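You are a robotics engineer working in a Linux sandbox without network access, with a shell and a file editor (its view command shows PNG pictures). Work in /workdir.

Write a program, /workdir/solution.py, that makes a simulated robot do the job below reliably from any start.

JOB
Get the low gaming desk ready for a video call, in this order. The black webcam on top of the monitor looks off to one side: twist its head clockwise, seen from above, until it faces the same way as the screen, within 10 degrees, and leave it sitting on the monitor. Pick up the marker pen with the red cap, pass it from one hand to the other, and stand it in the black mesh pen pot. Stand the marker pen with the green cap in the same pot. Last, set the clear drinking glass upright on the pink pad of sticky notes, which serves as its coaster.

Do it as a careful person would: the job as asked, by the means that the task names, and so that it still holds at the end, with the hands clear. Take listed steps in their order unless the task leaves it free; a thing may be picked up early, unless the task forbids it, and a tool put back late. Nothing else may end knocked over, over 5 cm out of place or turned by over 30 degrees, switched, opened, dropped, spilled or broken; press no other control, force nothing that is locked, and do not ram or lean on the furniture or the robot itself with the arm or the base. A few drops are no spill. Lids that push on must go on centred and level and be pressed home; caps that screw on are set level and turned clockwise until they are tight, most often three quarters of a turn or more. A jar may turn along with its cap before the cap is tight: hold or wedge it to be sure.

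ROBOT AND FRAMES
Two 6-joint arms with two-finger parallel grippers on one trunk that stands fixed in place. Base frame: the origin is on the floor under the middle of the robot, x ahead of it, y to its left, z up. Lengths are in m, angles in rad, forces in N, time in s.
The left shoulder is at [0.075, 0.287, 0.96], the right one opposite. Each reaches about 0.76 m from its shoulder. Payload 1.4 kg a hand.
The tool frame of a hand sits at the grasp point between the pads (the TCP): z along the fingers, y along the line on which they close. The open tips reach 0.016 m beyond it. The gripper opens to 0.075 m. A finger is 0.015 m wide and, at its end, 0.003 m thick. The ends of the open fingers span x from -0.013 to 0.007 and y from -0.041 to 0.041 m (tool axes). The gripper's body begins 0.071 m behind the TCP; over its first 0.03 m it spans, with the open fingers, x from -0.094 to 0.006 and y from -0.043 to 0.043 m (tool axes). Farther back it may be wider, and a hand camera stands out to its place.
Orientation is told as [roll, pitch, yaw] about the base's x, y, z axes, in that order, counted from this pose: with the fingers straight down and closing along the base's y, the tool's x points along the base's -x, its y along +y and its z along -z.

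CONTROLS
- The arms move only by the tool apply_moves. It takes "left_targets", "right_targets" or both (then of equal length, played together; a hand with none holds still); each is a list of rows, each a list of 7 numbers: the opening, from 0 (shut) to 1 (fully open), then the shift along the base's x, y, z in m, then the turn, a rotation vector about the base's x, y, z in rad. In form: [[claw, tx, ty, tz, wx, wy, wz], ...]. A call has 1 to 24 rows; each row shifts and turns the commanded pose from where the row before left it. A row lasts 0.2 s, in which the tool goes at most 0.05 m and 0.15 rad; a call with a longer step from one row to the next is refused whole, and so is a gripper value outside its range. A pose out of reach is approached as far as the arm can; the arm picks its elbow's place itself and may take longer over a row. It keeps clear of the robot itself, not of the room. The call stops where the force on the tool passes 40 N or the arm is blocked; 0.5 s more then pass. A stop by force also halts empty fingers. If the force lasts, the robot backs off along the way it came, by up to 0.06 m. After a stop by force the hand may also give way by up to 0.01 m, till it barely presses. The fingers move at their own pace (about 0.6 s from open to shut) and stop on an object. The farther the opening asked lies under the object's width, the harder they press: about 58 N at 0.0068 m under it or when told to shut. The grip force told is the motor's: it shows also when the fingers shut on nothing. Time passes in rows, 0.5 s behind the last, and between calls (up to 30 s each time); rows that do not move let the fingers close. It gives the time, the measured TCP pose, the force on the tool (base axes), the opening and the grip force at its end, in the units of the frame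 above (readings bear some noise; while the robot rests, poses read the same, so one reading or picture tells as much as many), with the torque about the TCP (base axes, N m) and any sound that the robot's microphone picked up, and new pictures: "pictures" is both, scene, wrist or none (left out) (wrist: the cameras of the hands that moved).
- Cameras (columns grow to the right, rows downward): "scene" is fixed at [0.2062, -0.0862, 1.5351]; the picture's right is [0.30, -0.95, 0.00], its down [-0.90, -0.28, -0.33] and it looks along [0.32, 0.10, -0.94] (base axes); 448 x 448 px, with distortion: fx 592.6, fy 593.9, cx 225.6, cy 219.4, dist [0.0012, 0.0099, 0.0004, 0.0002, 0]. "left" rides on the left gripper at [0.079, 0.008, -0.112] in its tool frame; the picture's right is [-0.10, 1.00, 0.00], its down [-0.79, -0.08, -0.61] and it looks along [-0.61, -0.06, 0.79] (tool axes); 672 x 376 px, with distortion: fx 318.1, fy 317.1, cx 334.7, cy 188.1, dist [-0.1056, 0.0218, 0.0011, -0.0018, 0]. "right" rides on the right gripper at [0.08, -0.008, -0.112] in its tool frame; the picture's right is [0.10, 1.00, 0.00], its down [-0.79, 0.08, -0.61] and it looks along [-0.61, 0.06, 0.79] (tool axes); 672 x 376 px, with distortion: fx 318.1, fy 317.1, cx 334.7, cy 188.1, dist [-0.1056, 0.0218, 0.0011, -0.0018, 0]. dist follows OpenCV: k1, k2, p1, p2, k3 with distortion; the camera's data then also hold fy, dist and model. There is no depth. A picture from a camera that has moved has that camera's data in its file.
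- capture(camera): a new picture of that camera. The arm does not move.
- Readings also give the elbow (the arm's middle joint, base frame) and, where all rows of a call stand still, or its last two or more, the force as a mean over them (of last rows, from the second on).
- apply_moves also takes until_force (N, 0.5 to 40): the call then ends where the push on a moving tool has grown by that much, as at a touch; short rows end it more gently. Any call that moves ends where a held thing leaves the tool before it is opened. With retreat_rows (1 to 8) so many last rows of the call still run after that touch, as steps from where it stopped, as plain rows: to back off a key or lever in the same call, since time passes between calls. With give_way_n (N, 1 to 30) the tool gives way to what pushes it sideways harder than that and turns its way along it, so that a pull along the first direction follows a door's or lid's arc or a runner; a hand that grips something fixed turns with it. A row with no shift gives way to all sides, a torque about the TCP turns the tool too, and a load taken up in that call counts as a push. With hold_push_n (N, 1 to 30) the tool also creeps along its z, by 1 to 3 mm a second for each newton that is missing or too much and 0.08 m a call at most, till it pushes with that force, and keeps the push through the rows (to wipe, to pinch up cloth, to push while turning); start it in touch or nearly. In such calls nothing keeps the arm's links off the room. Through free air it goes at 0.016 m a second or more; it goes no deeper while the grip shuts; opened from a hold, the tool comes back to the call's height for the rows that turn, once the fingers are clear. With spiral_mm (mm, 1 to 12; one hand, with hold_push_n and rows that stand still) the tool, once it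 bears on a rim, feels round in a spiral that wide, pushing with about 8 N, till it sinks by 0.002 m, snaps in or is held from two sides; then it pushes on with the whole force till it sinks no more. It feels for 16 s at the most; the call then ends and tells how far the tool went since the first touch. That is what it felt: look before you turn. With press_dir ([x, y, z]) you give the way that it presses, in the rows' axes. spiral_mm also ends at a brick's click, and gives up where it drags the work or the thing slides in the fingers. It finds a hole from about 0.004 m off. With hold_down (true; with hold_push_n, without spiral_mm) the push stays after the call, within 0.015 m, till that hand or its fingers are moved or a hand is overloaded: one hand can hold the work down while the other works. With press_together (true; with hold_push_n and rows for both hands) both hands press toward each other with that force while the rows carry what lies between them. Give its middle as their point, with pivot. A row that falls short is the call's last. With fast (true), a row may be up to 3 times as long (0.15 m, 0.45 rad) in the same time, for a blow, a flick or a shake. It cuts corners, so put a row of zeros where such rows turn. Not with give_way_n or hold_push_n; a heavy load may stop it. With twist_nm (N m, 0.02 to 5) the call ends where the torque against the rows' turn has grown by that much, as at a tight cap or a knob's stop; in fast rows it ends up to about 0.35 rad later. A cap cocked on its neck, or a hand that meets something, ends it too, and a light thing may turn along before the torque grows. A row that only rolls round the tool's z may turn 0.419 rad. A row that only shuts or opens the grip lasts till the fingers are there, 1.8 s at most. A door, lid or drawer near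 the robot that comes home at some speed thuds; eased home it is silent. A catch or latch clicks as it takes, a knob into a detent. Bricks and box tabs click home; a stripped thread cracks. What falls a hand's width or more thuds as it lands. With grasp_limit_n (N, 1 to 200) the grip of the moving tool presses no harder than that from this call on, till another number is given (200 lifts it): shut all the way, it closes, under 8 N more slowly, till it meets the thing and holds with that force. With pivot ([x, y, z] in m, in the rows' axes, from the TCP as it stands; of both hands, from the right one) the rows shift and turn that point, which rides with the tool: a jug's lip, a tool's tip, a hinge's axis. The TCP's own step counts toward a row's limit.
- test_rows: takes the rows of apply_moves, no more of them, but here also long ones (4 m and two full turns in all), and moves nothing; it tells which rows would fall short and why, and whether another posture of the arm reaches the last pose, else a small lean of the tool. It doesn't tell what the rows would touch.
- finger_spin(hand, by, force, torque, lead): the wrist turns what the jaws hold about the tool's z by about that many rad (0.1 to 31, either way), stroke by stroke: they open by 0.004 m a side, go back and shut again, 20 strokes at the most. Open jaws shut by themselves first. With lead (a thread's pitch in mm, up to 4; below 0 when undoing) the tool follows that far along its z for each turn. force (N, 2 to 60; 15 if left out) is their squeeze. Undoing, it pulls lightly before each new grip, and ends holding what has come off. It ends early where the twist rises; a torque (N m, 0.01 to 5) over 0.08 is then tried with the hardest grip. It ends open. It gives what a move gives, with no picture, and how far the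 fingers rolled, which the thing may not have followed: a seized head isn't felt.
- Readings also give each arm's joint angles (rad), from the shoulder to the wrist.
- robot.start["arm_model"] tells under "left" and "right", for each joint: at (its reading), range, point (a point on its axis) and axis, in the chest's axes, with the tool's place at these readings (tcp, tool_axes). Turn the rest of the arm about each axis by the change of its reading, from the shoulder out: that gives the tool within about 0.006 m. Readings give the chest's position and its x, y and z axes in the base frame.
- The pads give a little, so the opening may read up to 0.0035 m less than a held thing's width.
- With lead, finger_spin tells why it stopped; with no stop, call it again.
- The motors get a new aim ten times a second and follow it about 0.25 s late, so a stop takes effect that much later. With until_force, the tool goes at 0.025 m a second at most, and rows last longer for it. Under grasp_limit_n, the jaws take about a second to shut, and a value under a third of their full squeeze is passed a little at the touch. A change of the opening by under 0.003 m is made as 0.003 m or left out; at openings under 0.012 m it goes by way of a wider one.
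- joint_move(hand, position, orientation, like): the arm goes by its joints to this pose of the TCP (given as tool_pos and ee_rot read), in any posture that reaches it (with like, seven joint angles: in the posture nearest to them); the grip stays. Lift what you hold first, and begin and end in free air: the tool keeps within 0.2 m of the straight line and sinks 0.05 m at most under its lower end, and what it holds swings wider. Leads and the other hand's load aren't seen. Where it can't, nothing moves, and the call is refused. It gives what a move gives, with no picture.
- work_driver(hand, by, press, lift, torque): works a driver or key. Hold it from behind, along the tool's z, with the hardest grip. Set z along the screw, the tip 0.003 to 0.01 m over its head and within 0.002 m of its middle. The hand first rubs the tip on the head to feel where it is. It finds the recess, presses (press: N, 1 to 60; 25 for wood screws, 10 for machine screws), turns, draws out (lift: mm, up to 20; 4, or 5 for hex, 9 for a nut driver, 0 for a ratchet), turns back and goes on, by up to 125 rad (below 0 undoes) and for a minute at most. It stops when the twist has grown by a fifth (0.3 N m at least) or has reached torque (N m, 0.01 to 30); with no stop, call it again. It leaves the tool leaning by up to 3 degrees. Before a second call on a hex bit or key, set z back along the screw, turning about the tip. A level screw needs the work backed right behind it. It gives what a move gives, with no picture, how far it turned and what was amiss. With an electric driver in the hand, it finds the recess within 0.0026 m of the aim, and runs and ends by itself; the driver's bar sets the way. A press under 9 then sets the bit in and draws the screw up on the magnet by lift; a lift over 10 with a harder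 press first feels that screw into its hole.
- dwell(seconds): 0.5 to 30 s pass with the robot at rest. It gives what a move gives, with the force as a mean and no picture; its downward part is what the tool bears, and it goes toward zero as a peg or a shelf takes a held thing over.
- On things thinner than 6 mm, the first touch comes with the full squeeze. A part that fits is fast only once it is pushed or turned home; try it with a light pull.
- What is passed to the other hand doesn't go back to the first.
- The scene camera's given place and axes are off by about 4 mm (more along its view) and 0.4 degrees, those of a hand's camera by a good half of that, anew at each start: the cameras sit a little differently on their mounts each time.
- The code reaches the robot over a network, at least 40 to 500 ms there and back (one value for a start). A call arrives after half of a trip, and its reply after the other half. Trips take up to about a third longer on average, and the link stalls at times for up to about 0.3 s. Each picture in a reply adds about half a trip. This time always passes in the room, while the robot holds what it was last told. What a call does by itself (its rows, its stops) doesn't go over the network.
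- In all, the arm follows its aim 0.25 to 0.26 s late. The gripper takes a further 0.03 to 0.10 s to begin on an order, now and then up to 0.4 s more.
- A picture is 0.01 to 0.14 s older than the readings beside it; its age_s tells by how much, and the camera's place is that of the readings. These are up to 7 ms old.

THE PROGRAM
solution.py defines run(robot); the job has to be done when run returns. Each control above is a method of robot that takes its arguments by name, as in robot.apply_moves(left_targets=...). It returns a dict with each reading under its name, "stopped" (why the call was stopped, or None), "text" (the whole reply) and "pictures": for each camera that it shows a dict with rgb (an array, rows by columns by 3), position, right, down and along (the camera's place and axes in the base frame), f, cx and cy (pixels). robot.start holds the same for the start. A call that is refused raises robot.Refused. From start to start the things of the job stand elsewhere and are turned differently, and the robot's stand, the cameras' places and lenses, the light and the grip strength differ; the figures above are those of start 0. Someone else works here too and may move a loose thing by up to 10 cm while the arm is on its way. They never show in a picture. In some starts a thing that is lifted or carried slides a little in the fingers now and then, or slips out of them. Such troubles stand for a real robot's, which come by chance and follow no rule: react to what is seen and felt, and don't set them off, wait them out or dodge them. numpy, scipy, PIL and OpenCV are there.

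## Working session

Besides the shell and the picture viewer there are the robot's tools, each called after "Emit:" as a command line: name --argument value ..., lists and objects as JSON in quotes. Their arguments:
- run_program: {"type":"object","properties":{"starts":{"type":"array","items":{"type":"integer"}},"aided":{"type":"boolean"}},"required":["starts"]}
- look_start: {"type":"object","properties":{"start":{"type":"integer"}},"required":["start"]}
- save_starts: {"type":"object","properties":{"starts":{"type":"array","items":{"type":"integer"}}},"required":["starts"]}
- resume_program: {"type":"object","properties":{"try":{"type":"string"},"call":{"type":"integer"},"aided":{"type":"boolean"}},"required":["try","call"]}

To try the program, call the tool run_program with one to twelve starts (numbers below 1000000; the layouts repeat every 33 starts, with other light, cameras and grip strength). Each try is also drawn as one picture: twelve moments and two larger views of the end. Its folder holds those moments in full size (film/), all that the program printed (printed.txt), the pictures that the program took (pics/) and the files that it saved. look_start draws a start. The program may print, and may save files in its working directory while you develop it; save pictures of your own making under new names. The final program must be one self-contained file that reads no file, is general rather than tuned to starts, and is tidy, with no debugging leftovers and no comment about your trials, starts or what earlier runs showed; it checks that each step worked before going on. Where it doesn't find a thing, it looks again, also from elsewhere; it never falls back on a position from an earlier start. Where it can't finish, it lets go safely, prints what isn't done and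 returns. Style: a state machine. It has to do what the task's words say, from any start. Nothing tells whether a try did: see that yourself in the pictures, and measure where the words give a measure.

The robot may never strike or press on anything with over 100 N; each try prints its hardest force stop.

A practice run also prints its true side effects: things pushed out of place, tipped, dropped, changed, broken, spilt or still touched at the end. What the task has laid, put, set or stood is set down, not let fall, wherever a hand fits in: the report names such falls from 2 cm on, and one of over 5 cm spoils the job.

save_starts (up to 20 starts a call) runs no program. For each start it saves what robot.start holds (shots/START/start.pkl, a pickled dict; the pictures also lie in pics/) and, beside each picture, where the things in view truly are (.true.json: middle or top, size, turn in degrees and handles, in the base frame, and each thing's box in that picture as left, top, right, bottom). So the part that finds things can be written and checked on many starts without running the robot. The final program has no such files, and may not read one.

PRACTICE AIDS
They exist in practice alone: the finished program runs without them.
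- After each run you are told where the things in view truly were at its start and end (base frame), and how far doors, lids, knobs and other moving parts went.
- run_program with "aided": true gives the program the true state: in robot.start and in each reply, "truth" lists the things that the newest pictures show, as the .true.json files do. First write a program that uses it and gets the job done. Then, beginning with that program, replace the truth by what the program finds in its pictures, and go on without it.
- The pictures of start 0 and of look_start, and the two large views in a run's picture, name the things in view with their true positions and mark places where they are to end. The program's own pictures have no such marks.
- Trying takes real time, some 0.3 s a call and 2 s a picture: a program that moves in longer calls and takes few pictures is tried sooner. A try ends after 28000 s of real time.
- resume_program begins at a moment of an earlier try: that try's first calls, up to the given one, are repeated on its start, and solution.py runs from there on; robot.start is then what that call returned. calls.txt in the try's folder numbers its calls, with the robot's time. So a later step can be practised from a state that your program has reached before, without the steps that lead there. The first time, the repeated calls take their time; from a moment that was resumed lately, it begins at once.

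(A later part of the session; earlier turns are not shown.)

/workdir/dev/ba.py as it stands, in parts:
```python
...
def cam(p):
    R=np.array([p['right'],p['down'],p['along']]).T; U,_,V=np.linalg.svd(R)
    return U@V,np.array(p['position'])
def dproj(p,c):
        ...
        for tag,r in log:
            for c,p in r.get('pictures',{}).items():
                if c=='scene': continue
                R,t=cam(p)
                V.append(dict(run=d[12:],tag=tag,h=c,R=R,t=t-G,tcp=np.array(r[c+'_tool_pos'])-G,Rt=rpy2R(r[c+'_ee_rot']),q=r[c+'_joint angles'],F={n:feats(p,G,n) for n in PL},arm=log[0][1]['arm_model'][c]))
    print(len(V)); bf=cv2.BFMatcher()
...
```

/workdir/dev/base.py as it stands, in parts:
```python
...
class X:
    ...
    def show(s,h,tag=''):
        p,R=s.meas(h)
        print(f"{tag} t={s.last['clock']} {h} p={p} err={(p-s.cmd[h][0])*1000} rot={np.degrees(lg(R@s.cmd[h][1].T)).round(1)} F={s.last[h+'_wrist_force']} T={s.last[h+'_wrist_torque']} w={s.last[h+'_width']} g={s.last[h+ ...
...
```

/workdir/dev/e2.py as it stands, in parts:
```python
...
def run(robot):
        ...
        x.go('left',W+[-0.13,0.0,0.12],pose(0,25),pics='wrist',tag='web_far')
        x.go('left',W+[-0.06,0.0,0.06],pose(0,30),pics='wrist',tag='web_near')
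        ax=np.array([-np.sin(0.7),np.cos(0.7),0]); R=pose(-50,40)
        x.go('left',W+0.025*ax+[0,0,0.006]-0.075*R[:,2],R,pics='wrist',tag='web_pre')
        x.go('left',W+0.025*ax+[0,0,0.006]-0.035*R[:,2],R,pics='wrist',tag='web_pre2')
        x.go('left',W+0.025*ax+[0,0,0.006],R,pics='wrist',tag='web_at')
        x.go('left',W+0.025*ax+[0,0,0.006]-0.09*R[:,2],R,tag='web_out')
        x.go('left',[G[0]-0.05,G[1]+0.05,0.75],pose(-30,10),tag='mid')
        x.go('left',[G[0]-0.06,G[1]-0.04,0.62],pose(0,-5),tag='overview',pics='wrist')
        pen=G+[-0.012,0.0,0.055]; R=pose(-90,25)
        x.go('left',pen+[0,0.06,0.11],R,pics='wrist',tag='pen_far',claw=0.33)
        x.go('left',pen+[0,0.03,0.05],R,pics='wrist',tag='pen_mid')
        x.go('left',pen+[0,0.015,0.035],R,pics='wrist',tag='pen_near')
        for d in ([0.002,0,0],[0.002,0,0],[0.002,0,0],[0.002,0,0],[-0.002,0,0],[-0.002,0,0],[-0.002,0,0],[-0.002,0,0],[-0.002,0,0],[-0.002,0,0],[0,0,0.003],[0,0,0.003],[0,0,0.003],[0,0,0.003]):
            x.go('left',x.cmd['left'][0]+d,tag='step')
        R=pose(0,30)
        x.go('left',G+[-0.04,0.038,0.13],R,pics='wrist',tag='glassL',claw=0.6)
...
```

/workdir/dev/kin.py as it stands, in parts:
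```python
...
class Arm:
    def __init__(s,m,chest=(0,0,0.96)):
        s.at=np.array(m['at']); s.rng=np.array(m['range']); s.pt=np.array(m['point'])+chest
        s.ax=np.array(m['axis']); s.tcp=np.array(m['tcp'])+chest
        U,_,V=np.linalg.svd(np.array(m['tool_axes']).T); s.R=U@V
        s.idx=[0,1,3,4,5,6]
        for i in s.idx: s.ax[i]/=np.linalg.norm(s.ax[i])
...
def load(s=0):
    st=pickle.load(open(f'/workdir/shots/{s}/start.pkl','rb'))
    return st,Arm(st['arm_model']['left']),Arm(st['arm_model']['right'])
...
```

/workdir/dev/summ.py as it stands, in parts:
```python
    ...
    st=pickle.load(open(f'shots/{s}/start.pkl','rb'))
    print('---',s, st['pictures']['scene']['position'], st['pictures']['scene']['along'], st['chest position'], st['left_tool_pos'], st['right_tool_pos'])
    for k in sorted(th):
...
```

```bash
mkdir -p /workdir/dev/src; cd /workdir/dev/src; cat > a_core.py <<'E'
"""Gets a gaming desk ready for a video call: webcam, two marker pens, drinking glass.

The arms' readings are off by some degrees, so the hand cameras first survey the desk and the
arms are calibrated from those pictures. Each thing is then found by fitting its shape to fresh
pictures just before it is handled, and each step is checked before the next one begins.
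Lengths are in m and angles in rad, unless a name or a comment says degrees.
"""
import itertools

import cv2
import numpy as np
from scipy.spatial.transform import Rotation

UP = np.array([0.0, 0.0, 1.0])
FINGERS_DOWN = np.diag([-1.0, 1.0, -1.0])
FULL_OPENING = 0.075
TIP_REACH = 0.016


class Trouble(Exception):
    """A step did not go as planned."""


# ---------------------------------------------------------------- geometry

def norm(v):
    return np.linalg.norm(v, axis=-1)


def unit(v):
    v = np.asarray(v, float)
    return v / np.maximum(norm(v), 1e-12)[..., None]


def turn(vector):
    return cv2.Rodrigues(np.asarray(vector, float))[0]


def turn_between(start, end):
    return Rotation.from_matrix(end @ start.T).as_rotvec()


def heading(angle):
    return np.stack([np.cos(angle), np.sin(angle), np.zeros_like(angle)], -1)


def attitude(yaw, tilt=0.0, side=0.0):
    """Tool axes, from degrees: fingers tilted forward and to their left, then turned about z."""
    return Rotation.from_euler('xyz', [side, -tilt, yaw], degrees=True).as_matrix() @ FINGERS_DOWN


# ---------------------------------------------------------------- arms and their cameras

class Arm:
    """An arm's kinematics, and what is known of the errors in its readings."""

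    JOINTS = [0, 1, 3, 4, 5, 6]

    def __init__(self, name, start):
        model, chest = start['arm_model'][name], np.array(start['chest position'])
        self.name = name
        self.rest = np.array(model['at'])[self.JOINTS]
        self.low, self.high = np.array(model['range'])[self.JOINTS].T
        self.points = np.array(model['point'])[self.JOINTS] + chest
        self.axes = unit(np.array(model['axis'])[self.JOINTS])
        self.rest_tcp = np.array(model['tcp']) + chest
        self.rest_axes = Rotation.from_matrix(np.array(model['tool_axes']).T).as_matrix()
        self.offsets = np.zeros(6)      # true minus read joint angles
        self.shift = np.zeros(3)        # true minus read place of the camera, in tool axes
        self.mount = np.zeros(3)        # the part of that shift that the fingers do not share
        self.slack = np.zeros(6)        # further turn and shift of the hand in its present posture

    def joints(self, reply):
        return np.array(reply[self.name + '_joint angles'])[self.JOINTS]

    def chain(self, angles):
        """TCP, tool axes, and each joint's point and axis at these joint angles."""
        rot, move, points, axes = np.eye(3), np.zeros(3), [], []
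        for point, axis, angle in zip(self.points, self.axes, angles - self.rest):
            points.append(rot @ point + move)
            axes.append(rot @ axis)
            rot = rot @ turn(axis * angle)
            move = points[-1] - rot @ point
        return rot @ self.rest_tcp + move, rot @ self.rest_axes, np.array(points), np.array(axes)

    def true_pose(self, angles, slack=None):
        slack = self.slack if slack is None else slack
        tcp, axes = self.chain(angles + self.offsets)[:2]
        return tcp + axes @ (self.shift - self.mount) + slack[3:], turn(slack[:3]) @ axes

    def solve(self, tcp, axes, angles, margin=0.0):
        """Joint readings, near the given ones, that truly bring the tool to a pose; and the miss."""
        angles = angles.copy()
        for _ in range(60):
            at, at_axes = self.true_pose(angles)
            error = np.r_[tcp - at, 0.15 * turn_between(at_axes, axes)]
            points, joint_axes = self.chain(angles + self.offsets)[2:]
            rates = np.c_[np.cross(joint_axes, at - points), 0.15 * joint_axes].T
            push = error @ rates
            rates[:, ((angles >= self.high - margin) & (push > 0)) | ((angles <= self.low + margin) & (push < 0))] = 0
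            step = np.linalg.solve(rates.T @ rates + 1e-4 * np.eye(6), error @ rates)
            if np.abs(step).max() < 1e-5:
                break
            angles = np.clip(angles + step * min(1.0, 0.3 / np.abs(step).max()), self.low + margin, self.high - margin)
        return angles, norm(error)


class View:
    """A picture of a hand camera, with the place from which it was truly taken."""

    def __init__(self, arm, reply):
        picture = reply['pictures'][arm.name]
        self.arm, self.rgb = arm, picture['rgb']
        self.angles, self.width = arm.joints(reply), reply[arm.name + '_width']
        self.lens = np.array([[picture['f'], 0, picture['cx']], [0, picture['fy'], picture['cy']], [0, 0, 1]])
        self.distortion = np.array(picture['dist'], float)
        tcp, tool = arm.chain(self.angles)[:2]
        axes = Rotation.from_matrix(np.array([picture[key] for key in ('right', 'down', 'along')]).T).as_matrix()
        self.seat, self.seat_axes = tool.T @ (np.array(picture['position']) - tcp), tool.T @ axes
        self.slack = np.zeros(6)
        self.update()
        self.clear = self.beside_fingers()
        self.maps = {}

    def update(self):
        self.tcp, self.tool = self.arm.true_pose(self.angles, self.slack)
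        self.place = self.tcp + self.tool @ (self.seat + self.arm.mount)
        self.axes = self.tool @ self.seat_axes

    def project(self, points):
        """Pixels of points in the base frame; far outside the picture where they cannot show."""
        c = (points - self.place) @ self.axes
        ahead = (np.abs(c[..., 0]) < 1.6 * c[..., 2]) & (np.abs(c[..., 1]) < 1.6 * c[..., 2])
        depth = np.where(ahead, c[..., 2], 1.0)
        x, y = c[..., 0] / depth, c[..., 1] / depth
        k1, k2, p1, p2 = self.distortion[:4]
        r = x * x + y * y
        radial = 1 + r * (k1 + k2 * r)
        u = self.lens[0, 0] * (x * radial + 2 * p1 * x * y + p2 * (r + 2 * x * x)) + self.lens[0, 2]
        v = self.lens[1, 1] * (y * radial + 2 * p2 * x * y + p1 * (r + 2 * y * y)) + self.lens[1, 2]
        return np.where(ahead[..., None], np.stack([u, v], -1), -999.0)

    def rays(self, pixels):
        """Unit directions of pixels, in the camera's axes."""
        flat = cv2.undistortPointsIter(np.asarray(pixels, float).reshape(-1, 1, 2), self.lens, self.distortion,
                                       None, None, (cv2.TERM_CRITERIA_COUNT, 20, 0))[:, 0]
        return unit(np.c_[flat, np.ones(len(flat))])

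    def on_level(self, pixels, height):
        rays = self.rays(pixels) @ self.axes.T
        return self.place + rays * (height - self.place[2]) / rays[:, 2:]

    def beside_fingers(self):
        """1 where the picture shows the room, 0 where it shows the hand itself."""
        clear = np.ones(self.rgb.shape[:2], np.float32)
        clear[int(self.lens[1, 2]) + 90:] = 0
        outline = np.array([[0.009, -0.001, 0.018], [0.009, 0.005, 0.018], [-0.011, -0.001, 0.018],
                            [0.009, 0.039, -0.062], [-0.045, -0.001, -0.05], [0.009, 0.027, -0.03]])
        for side in (-1, 1):
            corners = (outline + [0, self.width / 2, 0]) * [1, side, 1]
            pixels = np.round(self.project(self.tcp + corners @ self.tool.T)).astype(np.int32)
            cv2.fillConvexPoly(clear, cv2.convexHull(pixels), 0)
        return clear

    def map(self, kind):
        """The picture as the function `kind` sees it, blank where the hand is."""
        if kind not in self.maps:
            values = kind(self.rgb.astype(np.float32) / 255).astype(np.float32)
            self.maps[kind] = values * (self.clear if values.ndim == 2 else self.clear[..., None])
        return self.maps[kind]

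    def sample(self, image, pixels):
        grid = pixels.reshape(-1, pixels.shape[-2], 2).astype(np.float32)
        values = np.concatenate([cv2.remap(image, grid[i:i + 30000], None, cv2.INTER_LINEAR)
                                 for i in range(0, len(grid), 30000)])
        return values.reshape(pixels.shape[:-1] + image.shape[2:])


def camera_mount(view):
    """How far a camera sits from its told place on the hand, from the open fingers before a plain wall."""
    grey = cv2.GaussianBlur(view.rgb.mean(2).astype(np.float32), (0, 0), 0.7)
    true_tips = np.array([[0.0058, side * (view.width / 2 + 0.0002), TIP_REACH] for side in (-1, 1)])
    seen_tips = []
    for side, pixel in zip((-1, 1), view.project(view.tcp + true_tips @ view.tool.T)):
        corner = pixel.astype(int) - [20, 16]
        patch = cv2.resize(grey[corner[1]:corner[1] + 56, corner[0]:corner[0] + 40], None, fx=4, fy=4,
                           interpolation=cv2.INTER_CUBIC)
        dark, light = np.percentile(patch, [5, 70])
        labels, sizes = cv2.connectedComponentsWithStats((patch < (dark + light) / 2).astype(np.uint8))[1:3]
        if len(sizes) != 2 or light < 1.3 * dark:
            return None
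        rows, columns = np.nonzero(labels)
        top = rows.min()
        if not 8 < top < 130:
            return None
        inner = np.mean([side * (side * columns[rows == top + k]).min() - side / 2 for k in range(32, 64, 4)])
        pixels = (np.array([[columns[rows < top + 4].mean(), top], [inner, top + 46]]) + 0.5) / 4 - 0.5 + corner
        rays = view.rays(pixels) @ view.seat_axes.T
        apex, edge = view.seat + rays * (TIP_REACH - view.seat[2]) / rays[:, 2:]
        seen_tips.append([apex[0], edge[1], TIP_REACH])
    seen_tips = np.array(seen_tips)
    scale = np.ptp(true_tips[:, 1]) / np.ptp(seen_tips[:, 1])
    mount = true_tips.mean(0) - scale * (seen_tips.mean(0) - view.seat) - view.seat
    return mount if norm(mount) < 0.012 and np.ptp(seen_tips[:, 0]) < 0.0015 else None


class Calibration:
    """Finds the errors of both arms by making rays to the same marks on the desk meet."""

    ARM_SPREAD = np.r_[np.radians([0.6, 0.6, 0.7, 2.0, 1.5, 2.5]), [0.003] * 3]
    SLACK_SPREAD = np.r_[[0.003] * 3, [0.0013] * 3]
    RAY_NOISE = 0.0025

    def __init__(self, arms, level):
        self.arms, self.views, self.marks, self.pairs = arms, [], [], []
        x, y = np.meshgrid(np.arange(0.22, 0.64, 0.0009), np.arange(-0.42, 0.36, 0.0009), indexing='ij')
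        self.plane = np.stack([x, y, np.full_like(x, level)], -1)

    def find_marks(self, view):
        """Marks in the picture laid flat on the desk: their places there, looks and rays."""
        pixels = view.project(self.plane).astype(np.float32)
        grey = (255 * (view.rgb.mean(2) / 255) ** 0.7).astype(np.uint8)
        flat = cv2.remap(grey, pixels, None, cv2.INTER_CUBIC)
        mask = cv2.erode((view.sample(view.clear, pixels) > 0.99).astype(np.uint8), np.ones((9, 9), np.uint8))
        spots, looks = cv2.SIFT_create(700).detectAndCompute(flat, mask)
        if len(spots) < 20:
            return None
        places = np.float32([spot.pt for spot in spots])
        return places, looks, view.rays(cv2.remap(pixels, places[None], None, cv2.INTER_LINEAR)[0])

    @staticmethod
    def match(first, second):
        """Indices of the marks that two pictures share."""
        found = np.array([(a.queryIdx, a.trainIdx) for a, b in cv2.BFMatcher().knnMatch(first[1], second[1], k=2)
                          if a.distance < 0.75 * b.distance], int).reshape(-1, 2)
        found = found[norm(first[0][found[:, 0]] - second[0][found[:, 1]]) < 130]
        if len(found) < 15:
            return found[:0]
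        a, b = first[0][found[:, 0]], second[0][found[:, 1]]
        mapping, agree = cv2.findHomography(a, b, cv2.RANSAC, 2.5)
        if mapping is None or agree.sum() < 15:
            return found[:0]
        found = found[norm(cv2.perspectiveTransform(a[None], mapping)[0] - b) < 14]
        return found[::len(found) // 100 + 1]

    def add(self, view):
        """Ties a picture to the earlier ones that share most with it; tells to how many."""
        marks = self.find_marks(view)
        if marks is None:
            return 0
        shared = [(self.match(other, marks), i) for i, other in enumerate(self.marks[:16])]
        shared = [(found, i) for found, i in shared if len(found) and norm(self.views[i].place - view.place) > 0.03]
        for found, i in shared:
            self.pairs.append((i, len(self.views), self.marks[i][2][found[:, 0]], marks[2][found[:, 1]]))
        self.views.append(view)
        self.marks.append(marks)
        return len(shared)

    def solve(self, rounds, tolerance):
        """Gauss-Newton rounds, with a tolerance for wrong matches that shrinks; tells the typical gap."""
        count = len(self.views)
        spread = np.r_[np.tile(self.ARM_SPREAD, 2), np.tile(self.SLACK_SPREAD, count)]
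        gaps = [[np.inf]]
        for k in range(rounds if self.pairs else 0):
            limit = max(self.RAY_NOISE, tolerance * 0.65 ** k)
            stiffness, pull, gaps = np.zeros((6 * count, 6 * count)), np.zeros(6 * count), []
            for i, j, rays_i, rays_j in self.pairs:
                a, b = rays_i @ self.views[i].axes.T, rays_j @ self.views[j].axes.T
                line = self.views[j].place - self.views[i].place
                along, normal = unit(line), np.cross(a, b)
                across_a, across_b = np.cross(along, a), np.cross(b, along)
                scale = np.hypot(norm(across_a), norm(across_b))[:, None]
                gap = normal @ along / scale[:, 0]
                slide = (normal - np.outer(normal @ along, along)) / norm(line)
                rates = np.c_[np.cross(a, across_b), -slide, np.cross(b, across_a), slide] / scale
                weighted = rates.T / (1 + (gap / limit) ** 2) ** 2 / max(limit, 2 * self.RAY_NOISE) ** 2
                rows = np.r_[6 * i:6 * i + 6, 6 * j:6 * j + 6]
                stiffness[np.ix_(rows, rows)] += weighted @ rates
                pull[rows] += weighted @ gap
                gaps.append(np.abs(gap))
            links = np.vstack([self.camera_rates(i) for i in range(count)])
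            errors = np.concatenate([np.r_[arm.offsets, arm.shift] for arm in self.arms] + [v.slack for v in self.views])
            errors -= np.linalg.solve(links.T @ stiffness @ links + np.diag(spread ** -2),
                                      links.T @ pull + errors / spread ** 2)
            for arm, values in zip(self.arms, errors[:18].reshape(2, 9)):
                arm.offsets, arm.shift = values[:6], values[6:]
            for view, values in zip(self.views, errors[18:].reshape(-1, 6)):
                view.slack = values
                view.update()
        return np.median(np.concatenate(gaps))

    def camera_rates(self, index):
        """How a picture's camera turns and shifts with each of the unknown errors."""
        view = self.views[index]
        points, axes = view.arm.chain(view.angles + view.arm.offsets)[2:]
        rates = np.zeros((6, 18 + 6 * len(self.views)))
        arm, own = 9 * self.arms.index(view.arm), 18 + 6 * index
        rates[:, arm:arm + 6] = np.c_[axes, np.cross(axes, view.place - points)].T
        rates[3:, arm + 6:arm + 9] = view.tool
        rates[:, own:own + 6] = np.eye(6)
        rates[3:, own:own + 3] = np.cross(np.eye(3), view.place - view.tcp).T
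        return rates
E
cd ..; cat > off.py <<'E'
import sys,glob,pickle,time,os
for f in sorted(glob.glob('/workdir/dev/src/[a-c]_*.py')): exec(compile(open(f).read(),f,'exec'))
np.set_printoptions(precision=1,suppress=True,linewidth=170)
def truths(log):
    th={}
    for _,r in log:
        for t in r.get('truth',[]) or []:
            n=t['name']
            if n=='marker pen': continue
            th.setdefault(n,t)
    return th
def load005(d,use=None):
    log=pickle.load(open(d+'/log.pkl','rb')); st=log[0][1]
    arms={h:Arm(h,st) for h in('left','right')}; V={}
    for tag,r in log[1:]:
        for c in r.get('pictures',{}):
            if c!='scene':
                V[tag]=View(arms[c],r)
                if tag in('web_far','calR'):
                    m=camera_mount(V[tag]); assert m is not None,(d,tag); arms[c].mount=m; arms[c].shift=m.copy()
    cal=Calibration(list(arms.values()),0.32)
    for tag,v in V.items():
        v.update()
        if not tag.startswith(('web','cal')): cal.add(v)
    gap=cal.solve(20,0.1)
    for v in V.values(): v.update()
    return V,arms,cal,truths(log),gap
if __name__=='__main__':
    out={}
    for d in sorted(glob.glob('/workdir/runs/005_*')):
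        t=time.time(); V,arms,cal,th,gap=load005(d)
        print(d[-7:],len(cal.views),len(cal.pairs),round(gap*318,2),round(time.time()-t,1))
        for a in arms.values(): print('   ',np.degrees(a.offsets),a.shift*1000,a.mount*1000)
        print('   slack',np.std([v.slack for v in cal.views],0)*[57,57,57,1e3,1e3,1e3])
        out[d.split('start')[-1]]=(V,th)
    pickle.dump(out,open('v005.pkl','wb'))
    V=out['22'][0]
    ims=[(V[t].rgb*(0.5+0.5*V[t].clear[...,None])).astype(np.uint8)[:,:,::-1] for t in('web_far','calR','pen_far','pot_near')]
    cv2.imwrite('a.png',np.vstack([np.hstack(ims[:2]),np.hstack(ims[2:])]))
E
python3 -c "
import pickle;s=pickle.load(open('/workdir/shots/0/start.pkl','rb'));print(list(s))"; python3 off.py
```

```text
['stopped', 'text', 'clock', 'left_tool_pos', 'left_ee_rot', 'left_wrist_force', 'left_wrist_torque', 'left_width', 'left_gripper_force', 'left_joint angles', 'left_elbow', 'right_tool_pos', 'right_ee_rot', 'right_wrist_force', 'right_wrist_torque', 'right_width', 'right_gripper_force', 'right_joint angles', 'right_elbow', 'chest position', 'chest axes', 'pictures', 'arm_model']
start13 10 10 0.15 1.1
    [-0.  -0.2  0.2  1.1 -0.8 -4.4] [2.1 1.5 0.8] [-0.3 -0.7  0. ]
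    [-0.   0.4  0.6  2.8  0.7 -1.9] [ 0.9 -0.4 -0.3] [ 2.7 -4.5 -2.2]
   slack [0.  0.  0.  0.3 0.2 0.2]
_start2 10 13 0.12 1.1
    [-0.1 -0.   0.1  0.8 -1.2  0.5] [-1.3 -0.9 -0.5] [ 0.8  1.3 -2.4]
    [ 0.2  0.1  0.2 -0.8  0.3 -1.4] [ 1.  -0.4 -0.2] [ 0.8  1.6 -0.4]
   slack [0.  0.  0.1 0.5 0.5 0.2]
start20 10 13 0.15 1.2
    [-0.  -0.1  0.5  1.2  0.9  1.1] [1.4 1.2 1.5] [-0.7 -0.3  1.8]
    [-0.   0.2  0.3  0.3 -0.  -0.8] [ 0.5 -0.3 -0.2] [ 0.  -2.   4.2]
   slack [0.1 0.  0.  0.4 0.3 0.4]
start22 10 11 0.13 1.1
    [-0.  -0.1  0.1  1.2  1.  -0.1] [0.  0.  0.1] [-2.   2.5  1. ]
    [ 0.  -0.1  0.1 -0.3 -0.3  1.9] [-0.  -0.2 -0.2] [-2.  -0.8  2.3]
   slack [0.  0.  0.  0.2 0.4 0.2]
start27 10 11 0.1 1.2
    [-0.   0.2  0.3  1.7 -1.3 -0.6] [ 0. -0. -0.] [ 1.6 -0.4  0.1]
    [-0.   0.2  0.4  1.6 -0.5  2.6] [ 0.8 -0.3 -0.6] [ 0.4  1.7 -2.5]
   slack [0.  0.  0.  0.3 0.4 0.2]Traceback (most recent call last):
  File "/workdir/dev/off.py", line 31, in <module>
    t=time.time(); V,arms,cal,th,gap=load005(d)
                                     ~~~~~~~^^^
  File "/workdir/dev/off.py", line 20, in load005
    m=camera_mount(V[tag]); assert m is not None,(d,tag); arms[c].mount=m; arms[c].shift=m.copy()
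                                   ^^^^^^^^^^^^^
AssertionError: ('/workdir/runs/005_start4', 'web_far')
```

View /workdir/dev/a.png

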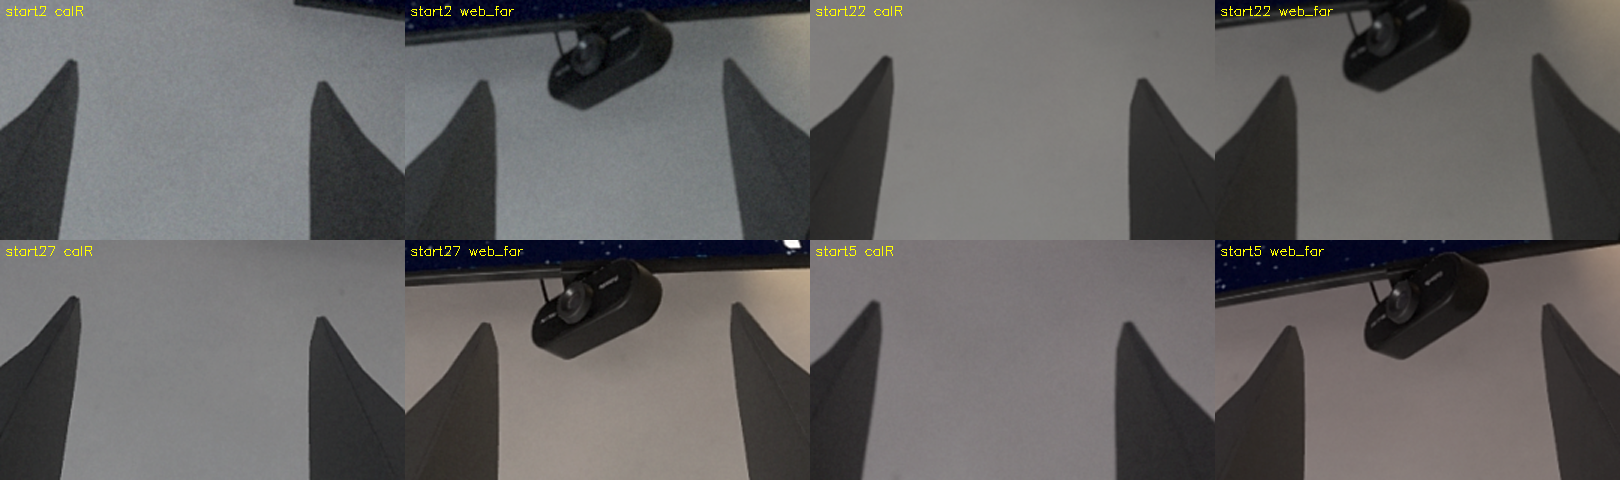

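```bash
cd /workdir/dev; python3 - <<'E'
import re
s=open('src/a_core.py').read()
s=s.replace("""        self.shift = np.zeros(3)        # true minus read place of the camera, in tool axes
        self.mount = np.zeros(3)        # the part of that shift that the fingers do not share
""","""        self.shift = np.zeros(3)        # true minus read place of the TCP, in tool axes
        self.mount = np.zeros(3)        # true minus told place of the camera on the hand
""").replace("axes @ (self.shift - self.mount)","axes @ self.shift")
open('src/a_core.py','w').write(s)
s=open('off.py').read()
s=s.replace("m=camera_mount(V[tag]); assert m is not None,(d,tag); arms[c].mount=m; arms[c].shift=m.copy()","m=camera_mount(V[tag]); arms[c].mount=m if m is not None else np.zeros(3)")
open('off.py','w').write(s)
E
cat > t1.py <<'E'
exec(open('off.py').read().split("if __name__")[0])
V,arms,cal,th,gap=load005('/workdir/runs/005_start27')
tags=[t for t in V if V[t] in cal.views]
print(tags,[len(m[0]) for m in cal.marks])
for i in range(len(tags)):
    row=[]
    for j in range(len(tags)):
        a,b=cal.marks[i],cal.marks[j]
        found = np.array([(x.queryIdx, x.trainIdx) for x, y in cv2.BFMatcher().knnMatch(a[1], b[1], k=2) if x.distance < 0.75 * y.distance], int).reshape(-1, 2)
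        row.append('%3d/%-3d'%(len(cal.match(a,b)),len(found)))
    print(tags[i].ljust(9),*row)
ims=[]
for t in ('overview','pen_far','glassL','pot_far','pad_far','glassR'):
    v=V[t]; px=v.project(cal.plane).astype(np.float32); im=cv2.remap(((v.rgb/255)**.7*255*(0.3+0.7*v.clear[...,None])).astype(np.uint8),px,None,cv2.INTER_CUBIC)[:,:,::-1].copy()
    for p in cal.marks[tags.index(t)][0]: cv2.circle(im,tuple(p.astype(int).tolist()),2,(0,255,255),-1)
    ims.append(im)
cv2.imwrite('a.png',np.vstack([np.hstack(ims[i:i+2]) for i in(0,2,4)]))
E
python3 t1.py
```

```text
['overview', 'pen_far', 'pen_mid', 'pen_near', 'glassL', 'pot_far', 'pot_near', 'pad_far', 'pad_near', 'glassR'] [563, 622, 618, 613, 632, 605, 578, 654, 615, 657]
overview   94/563   0/19    0/20    0/27    0/27    0/39    0/44    0/28    0/47    0/34 
pen_far     0/25   89/622  79/194  82/207   0/21    0/22    0/29    0/31    0/14    0/32 
pen_mid     0/30   75/191  89/618  77/277   0/27    0/16    0/27    0/19    0/12    0/29 
pen_near    0/24   86/206  79/289  88/613   0/25    0/23    0/27    0/18    0/13    0/26 
glassL      0/13    0/12    0/13    0/11   91/632   0/11    0/15    0/15    0/16    0/12 
pot_far     0/32    0/15    0/12    0/12    0/30   87/605  61/153  44/78   30/57   19/47 
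pot_near    0/27    0/14    0/25    0/17    0/30   63/152  97/578  36/59   23/37   20/36 
pad_far     0/15    0/12    0/8     0/8     0/24   44/79   35/63   94/654  81/126  18/37 
pad_near    0/12    0/7     0/7     0/12    0/22   27/51   19/42   75/110  88/615   0/27 
glassR      0/19    0/12    0/10    0/12    0/36    0/25   21/38    0/28    0/35   94/657
```

View /workdir/dev/a.png

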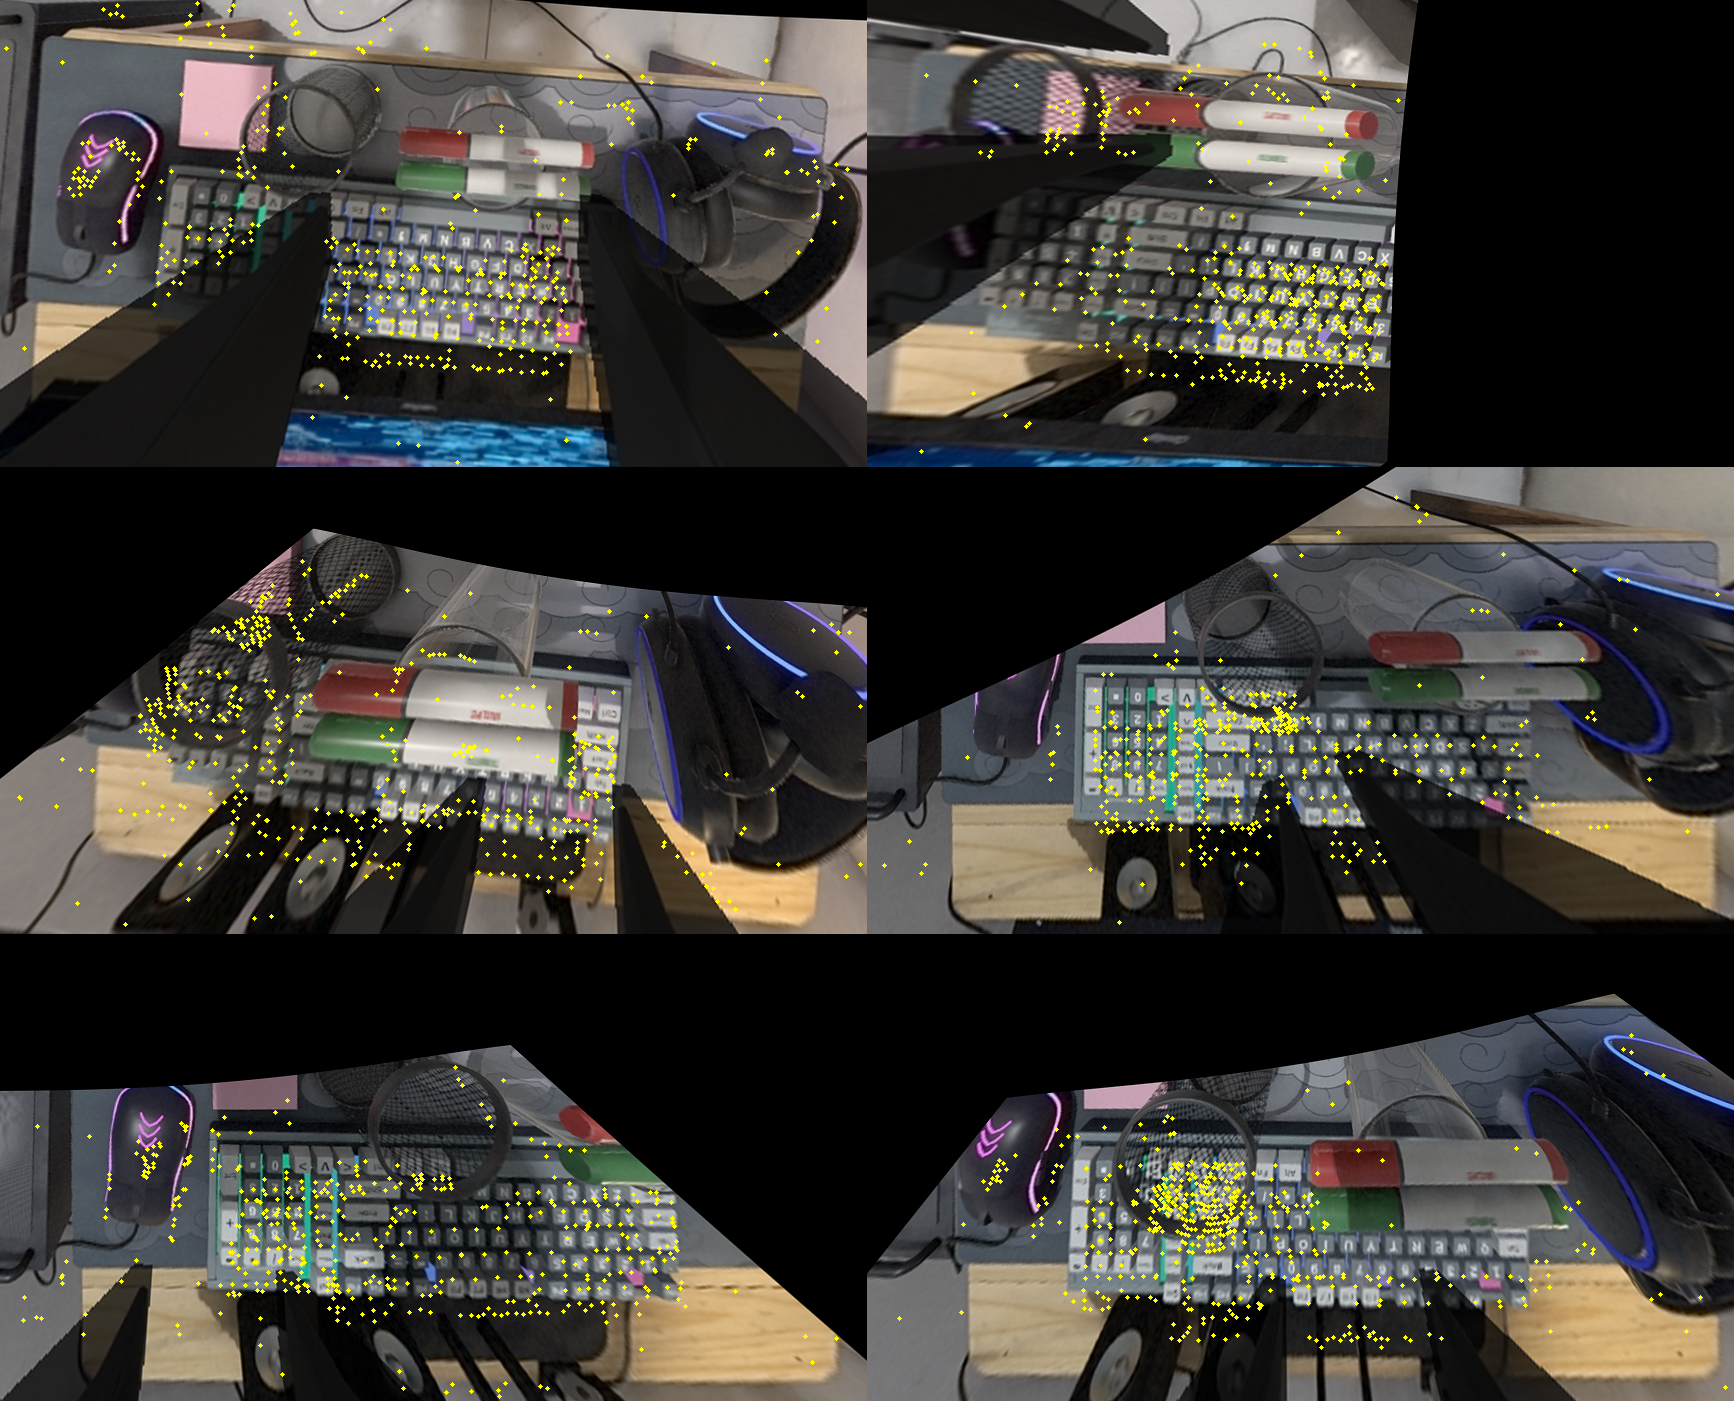

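```bash
cd /workdir/dev; python3 - <<'E'
s=open('src/a_core.py').read()
a=s.index("class Calibration:"); b=s.index("    def solve(self, rounds, tolerance):")
s=s[:a]+'''class Calibration:
    """Finds the errors of both arms by making rays to the same marks on the screen and the desk meet."""

    ARM_SPREAD = np.r_[np.radians([0.6, 0.6, 0.7, 2.0, 1.5, 2.5]), [0.003] * 3]
    SLACK_SPREAD = np.r_[[0.003] * 3, [0.0013] * 3]
    RAY_NOISE = 0.002
    ANCHORS = 14

    def __init__(self, arms):
        self.arms, self.views, self.marks, self.pairs = arms, [], [], []
        down, y = np.meshgrid(np.arange(0, 0.42, 0.001), np.arange(-0.42, 0.4, 0.001), indexing='ij')
        self.planes = [np.stack([np.full_like(y, 0.555), y, 0.77 - down], -1),
                       np.stack([0.64 - down, y, np.full_like(y, 0.33)], -1)]

    @staticmethod
    def find_marks(view, plane):
        """Marks in the picture laid flat on a plane: their places there, their looks and their rays."""
        pixels = view.project(plane).astype(np.float32)
        flat = cv2.remap((255 * (view.rgb.mean(2) / 255) ** 0.7).astype(np.uint8), pixels, None, cv2.INTER_CUBIC)
        mask = cv2.erode((view.sample(view.clear, pixels) > 0.99).astype(np.uint8), np.ones((9, 9), np.uint8))
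        sift = cv2.SIFT_create(contrastThreshold=0.025)
        spots = {spot.pt: spot for spot in sift.detect(flat, mask) if spot.size > 2.5}
        spots = sorted(spots.values(), key=lambda spot: -spot.response)[:700]
        if len(spots) < 20:
            return None
        for spot in spots:
            spot.angle = 0
        spots, looks = sift.compute(flat, spots)
        places = np.float32([spot.pt for spot in spots])
        rays = view.rays(cv2.remap(pixels, places[None], None, cv2.INTER_LINEAR)[0])
        return places, np.sqrt(looks / looks.sum(1, keepdims=True)), rays

    @staticmethod
    def match(first, second):
        """The rays, in each of two pictures, to the marks that they share on a plane."""
        if first is None or second is None:
            return None
        unlike = 1 - first[1] @ second[1].T + (norm(first[0][:, None] - second[0]) > 150)
        best, runner_up = np.partition(unlike, 1, axis=1)[:, :2].T
        i = np.nonzero(best < 0.7 * runner_up)[0]
        j = unlike[i].argmin(1)
        if len(i) < 15:
            return None
        agree = cv2.findHomography(first[0][i], second[0][j], cv2.RANSAC, 2.0)[1][:, 0] > 0
        if agree.sum() < 15:
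            return None
        stride = agree.sum() // 80 + 1
        return first[2][i[agree][::stride]], second[2][j[agree][::stride]]

    def add(self, view):
        """Ties a picture to the first ones; tells by how many marks."""
        marks, tied = [self.find_marks(view, plane) for plane in self.planes], 0
        for index, other in enumerate(self.marks[:self.ANCHORS]):
            shared = [rays for rays in map(self.match, other, marks) if rays]
            if shared and norm(self.views[index].place - view.place) > 0.03:
                self.pairs.append((index, len(self.views), *map(np.vstack, zip(*shared))))
                tied += len(self.pairs[-1][2])
        self.views.append(view)
        self.marks.append(marks)
        return tied

'''+s[b:]
open('src/a_core.py','w').write(s)
s=open('off.py').read()
s=s.replace("Calibration(list(arms.values()),0.32)","Calibration(list(arms.values()))").replace("if not tag.startswith(('web','cal')): cal.add(v)","cal.add(v)")
open('off.py','w').write(s)
E
cat > t1.py <<'E'
exec(open('off.py').read().split("if __name__")[0])
V,arms,cal,th,gap=load005('/workdir/runs/005_start27')
tags=[t for t in V if V[t] in cal.views]
for i in range(len(tags)):
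    row=[]
    for j in range(len(tags)):
        m=[cal.match(a,b) for a,b in zip(cal.marks[i],cal.marks[j])]
        row.append('%2d/%-2d'%tuple(len(x[0]) if x else 0 for x in m))
    print(tags[i].ljust(9),*row)
E
python3 t1.py; python3 off.py
```

```text
calR      78/0  56/0  25/0  17/0  23/0   0/0   0/0   0/0   0/0   0/0   0/0   0/0   0/0   0/0   0/0   0/0 
web_far   58/0  76/0  52/0  62/0  70/0  70/0   0/0   0/0   0/0   0/0   0/0  21/0   0/0   0/0   0/0   0/0 
web_near  26/0  52/0  67/0  21/0  25/0  20/0   0/0   0/0   0/0   0/0   0/0   0/0   0/0   0/0   0/0   0/0 
web_pre   17/0  55/0  19/0  72/58 49/0  47/15  0/0   0/0   0/0   0/0   0/0   0/0   0/0   0/0   0/0   0/0 
web_pre2  21/0  67/0  25/0  49/0  66/47 54/17  0/0   0/0   0/0   0/0   0/0   0/0   0/0   0/0   0/0   0/0 
web_at    17/0  66/0  21/0  46/15 52/16 63/63  0/0   0/0   0/0   0/0   0/0   0/0   0/0   0/0   0/0   0/0 
overview   0/0   0/0   0/0   0/0   0/0   0/0  57/78 54/0  37/0  27/0  25/0   0/0   0/0  59/0  21/0  21/0 
pen_far    0/0  15/0   0/0   0/0   0/0   0/0  54/0  76/78 64/77 41/75 28/0  15/0   0/0  48/0  16/0  28/0 
pen_mid    0/0   0/0   0/0   0/0   0/0   0/0  36/0  68/73 74/74 48/66  0/18  0/16  0/18 36/0   0/0  24/0 
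pen_near   0/0   0/0   0/0   0/0   0/0   0/0  27/0  41/75 43/70 57/80  0/0   0/16  0/0  22/0   0/0  15/0 
glassL     0/0   0/0   0/0   0/0   0/0   0/0  25/0  30/0   0/0   0/0  77/78 19/0  16/17 47/0  19/0  17/20
pot_far    0/0  19/0   0/0   0/0   0/0   0/0   0/15  0/0   0/0  15/0  19/18 73/78 27/62 30/76  0/27 32/43
pot_near   0/0   0/0   0/0   0/0   0/0   0/0   0/0   0/0   0/0   0/0  17/15 25/57 40/78 20/51  0/18 21/34
pad_far    0/0   0/0   0/0   0/0   0/0   0/0  59/0  49/0  35/0  24/0  44/0  28/65  0/53 68/78 40/47 36/45
pad_near   0/0   0/0   0/0   0/0   0/0   0/0  21/0  16/0   0/0   0/0  18/0   0/31  0/29 38/46 60/78 16/18
glassR     0/0   0/0   0/0   0/0   0/0   0/0  22/0  29/0  23/0  17/0  20/17 37/39 45/36 39/38 18/26 78/78
start13 16 63 0.13 4.9
    [ 1.  -0.1  0.3  0.8 -0.5 -5.7] [ 2.5  0.  -2.2] [-0.3 -0.7  0. ]
    [-0.6  0.2  0.6  3.4 -0.2 -1.9] [-1.5 -2.3  0.3] [ 2.7 -4.5 -2.2]
   slack [0.1 0.1 0.1 0.8 0.5 0.6]
_start2 16 52 0.14 5.0
    [-1.1  0.6 -0.3  1.5 -0.6  0.3] [ 1.4 -0.3 -1.4] [ 0.8  1.3 -2.4]
    [ 0.7  0.5  0.5 -1.7  0.2 -1.6] [ 0.4  1.1 -4.1] [ 0.8  1.6 -0.4]
   slack [0.  0.1 0.1 0.7 0.7 0.3]
start20 16 61 0.11 5.7
    [-0.4 -0.1  0.8  2.3  0.5  2.5] [ 4.7  2.1 -0.9] [-0.7 -0.3  1.8]
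    [ 0.5  0.2  0.7  0.2 -0.3 -1.4] [ 1.3  0.5 -1.4] [ 0.  -2.   4.2]
   slack [0.1 0.1 0.1 0.8 0.5 0.4]
start22 16 53 0.11 4.5
    [-0.1  0.3  0.3  0.6  3.4  0.7] [-1.6 -0.8 -1.5] [-2.   2.5  1. ]
    [ 0.5  0.5  0.1 -0.7 -0.4  2. ] [ 0.5  1.  -1.1] [-2.  -0.8  2.3]
   slack [0.  0.1 0.1 0.6 0.6 0.4]
start27 16 51 0.11 5.2
    [-0.4  0.5  0.7  2.  -0.4  3.7] [-1.1  0.2 -1.8] [ 1.6 -0.4  0.1]
    [-0.1  0.7  0.4  1.4 -0.7  2.7] [-0.  -1.6  0.1] [ 0.4  1.7 -2.5]
   slack [0.  0.  0.1 0.5 0.7 0.3]
_start4 16 51 0.11 4.7
    [ 0.8 -0.2  0.7 -2.9 -0.4  0.1] [ 0.8  0.2 -0.9] [0. 0. 0.]
    [-0.5  0.3  0.   1.   2.   3.1] [ 0.3 -1.8  0.9] [-0.6  0.8  0.1]
   slack [0.1 0.  0.1 0.7 0.6 0.4]
_start5 16 61 0.13 4.8
    [-1.5  0.3 -0.   2.  -0.4 -3.4] [ 0.7  0.5 -0.1] [0. 0. 0.]
    [ 1.5  0.4  0.  -2.8 -0.5 -4.4] [ 0.9  1.5 -6.8] [-0.2  3.7  2. ]
   slack [0.  0.1 0.1 0.8 0.7 0.4]
_start8 16 54 0.13 5.3
    [-0.2 -0.2  0.1  2.   0.7  1.2] [ 4.   2.  -0.6] [ 2.6 -0.1 -1.2]
    [ 0.1 -0.   0.3 -0.3  0.2  0.9] [ 0.4 -0.3 -2. ] [-1.7  1.7 -3. ]
   slack [0.1 0.1 0.1 0.8 0.7 0.4]
```

View /workdir/dev/a.png

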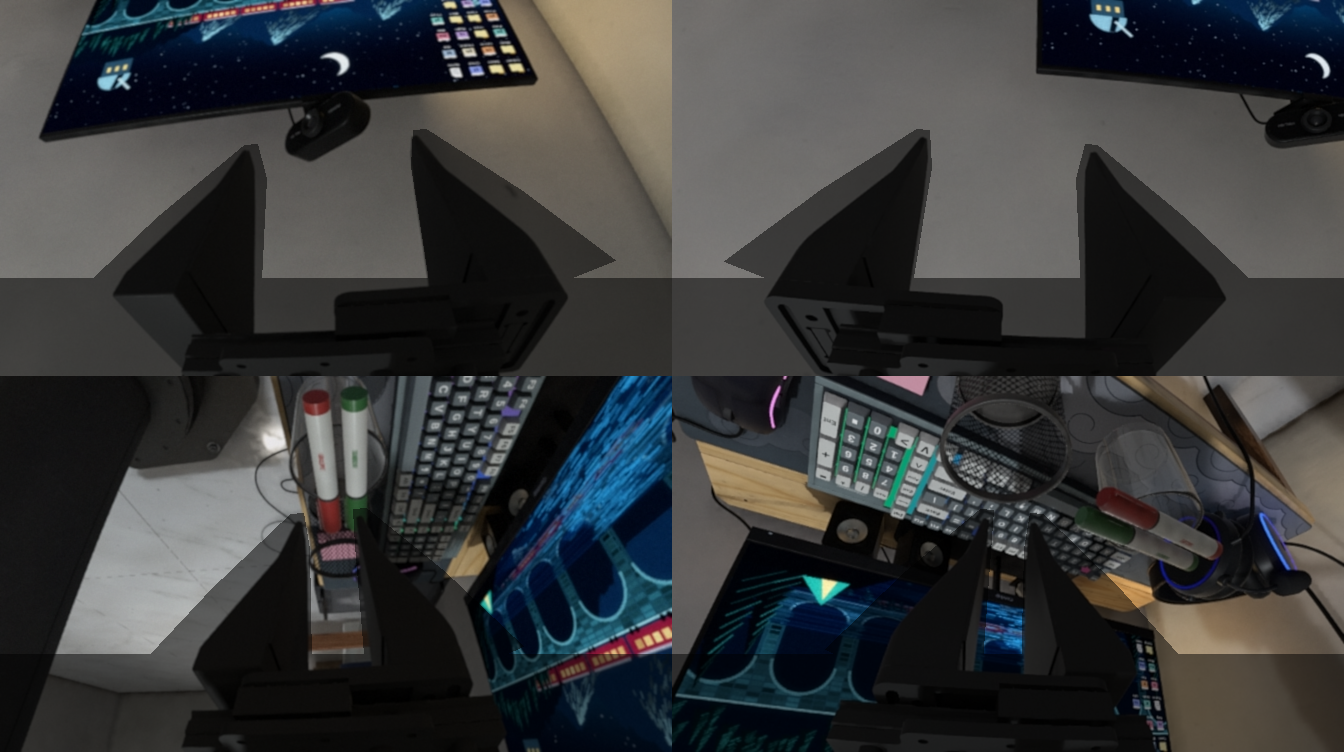

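```bash
cd /workdir/dev; cat > t2.py <<'E'
exec(open('off.py').read().split("if __name__")[0])
D=pickle.load(open('v005.pkl','rb'))
V,th=D['27']
def crop(v,c,w=200,h=130,s=2.6,g=0.6):
    u=v.project(np.array([c]))[0].astype(int); x=int(np.clip(u[0]-w//2,0,672-w)); y=int(np.clip(u[1]-h//2,0,376-h))
    return cv2.resize(((v.rgb[y:y+h,x:x+w,::-1]/255)**g*255).astype(np.uint8),None,fx=s,fy=s,interpolation=cv2.INTER_CUBIC)
G=np.array(th['tumbler']['centre'])+[0,0,0.05];P=np.array(th['pen pot']['centre'])+[0,0,0.04];W=np.array(th['webcam head']['centre'])
ims=[crop(V['pen_near'],G),crop(V['glassL'],G),crop(V['glassR'],G),crop(V['pot_near'],P),crop(V['pot_far'],G-[0,0,.03]),crop(V['overview'],G),crop(V['web_near'],W),crop(V['web_pre2'],W),crop(V['calR'],W)]
cv2.imwrite('a.png',np.vstack([np.hstack(ims[i:i+3]) for i in(0,3,6)]))
E
python3 t2.py
```

```text
(no output)
```

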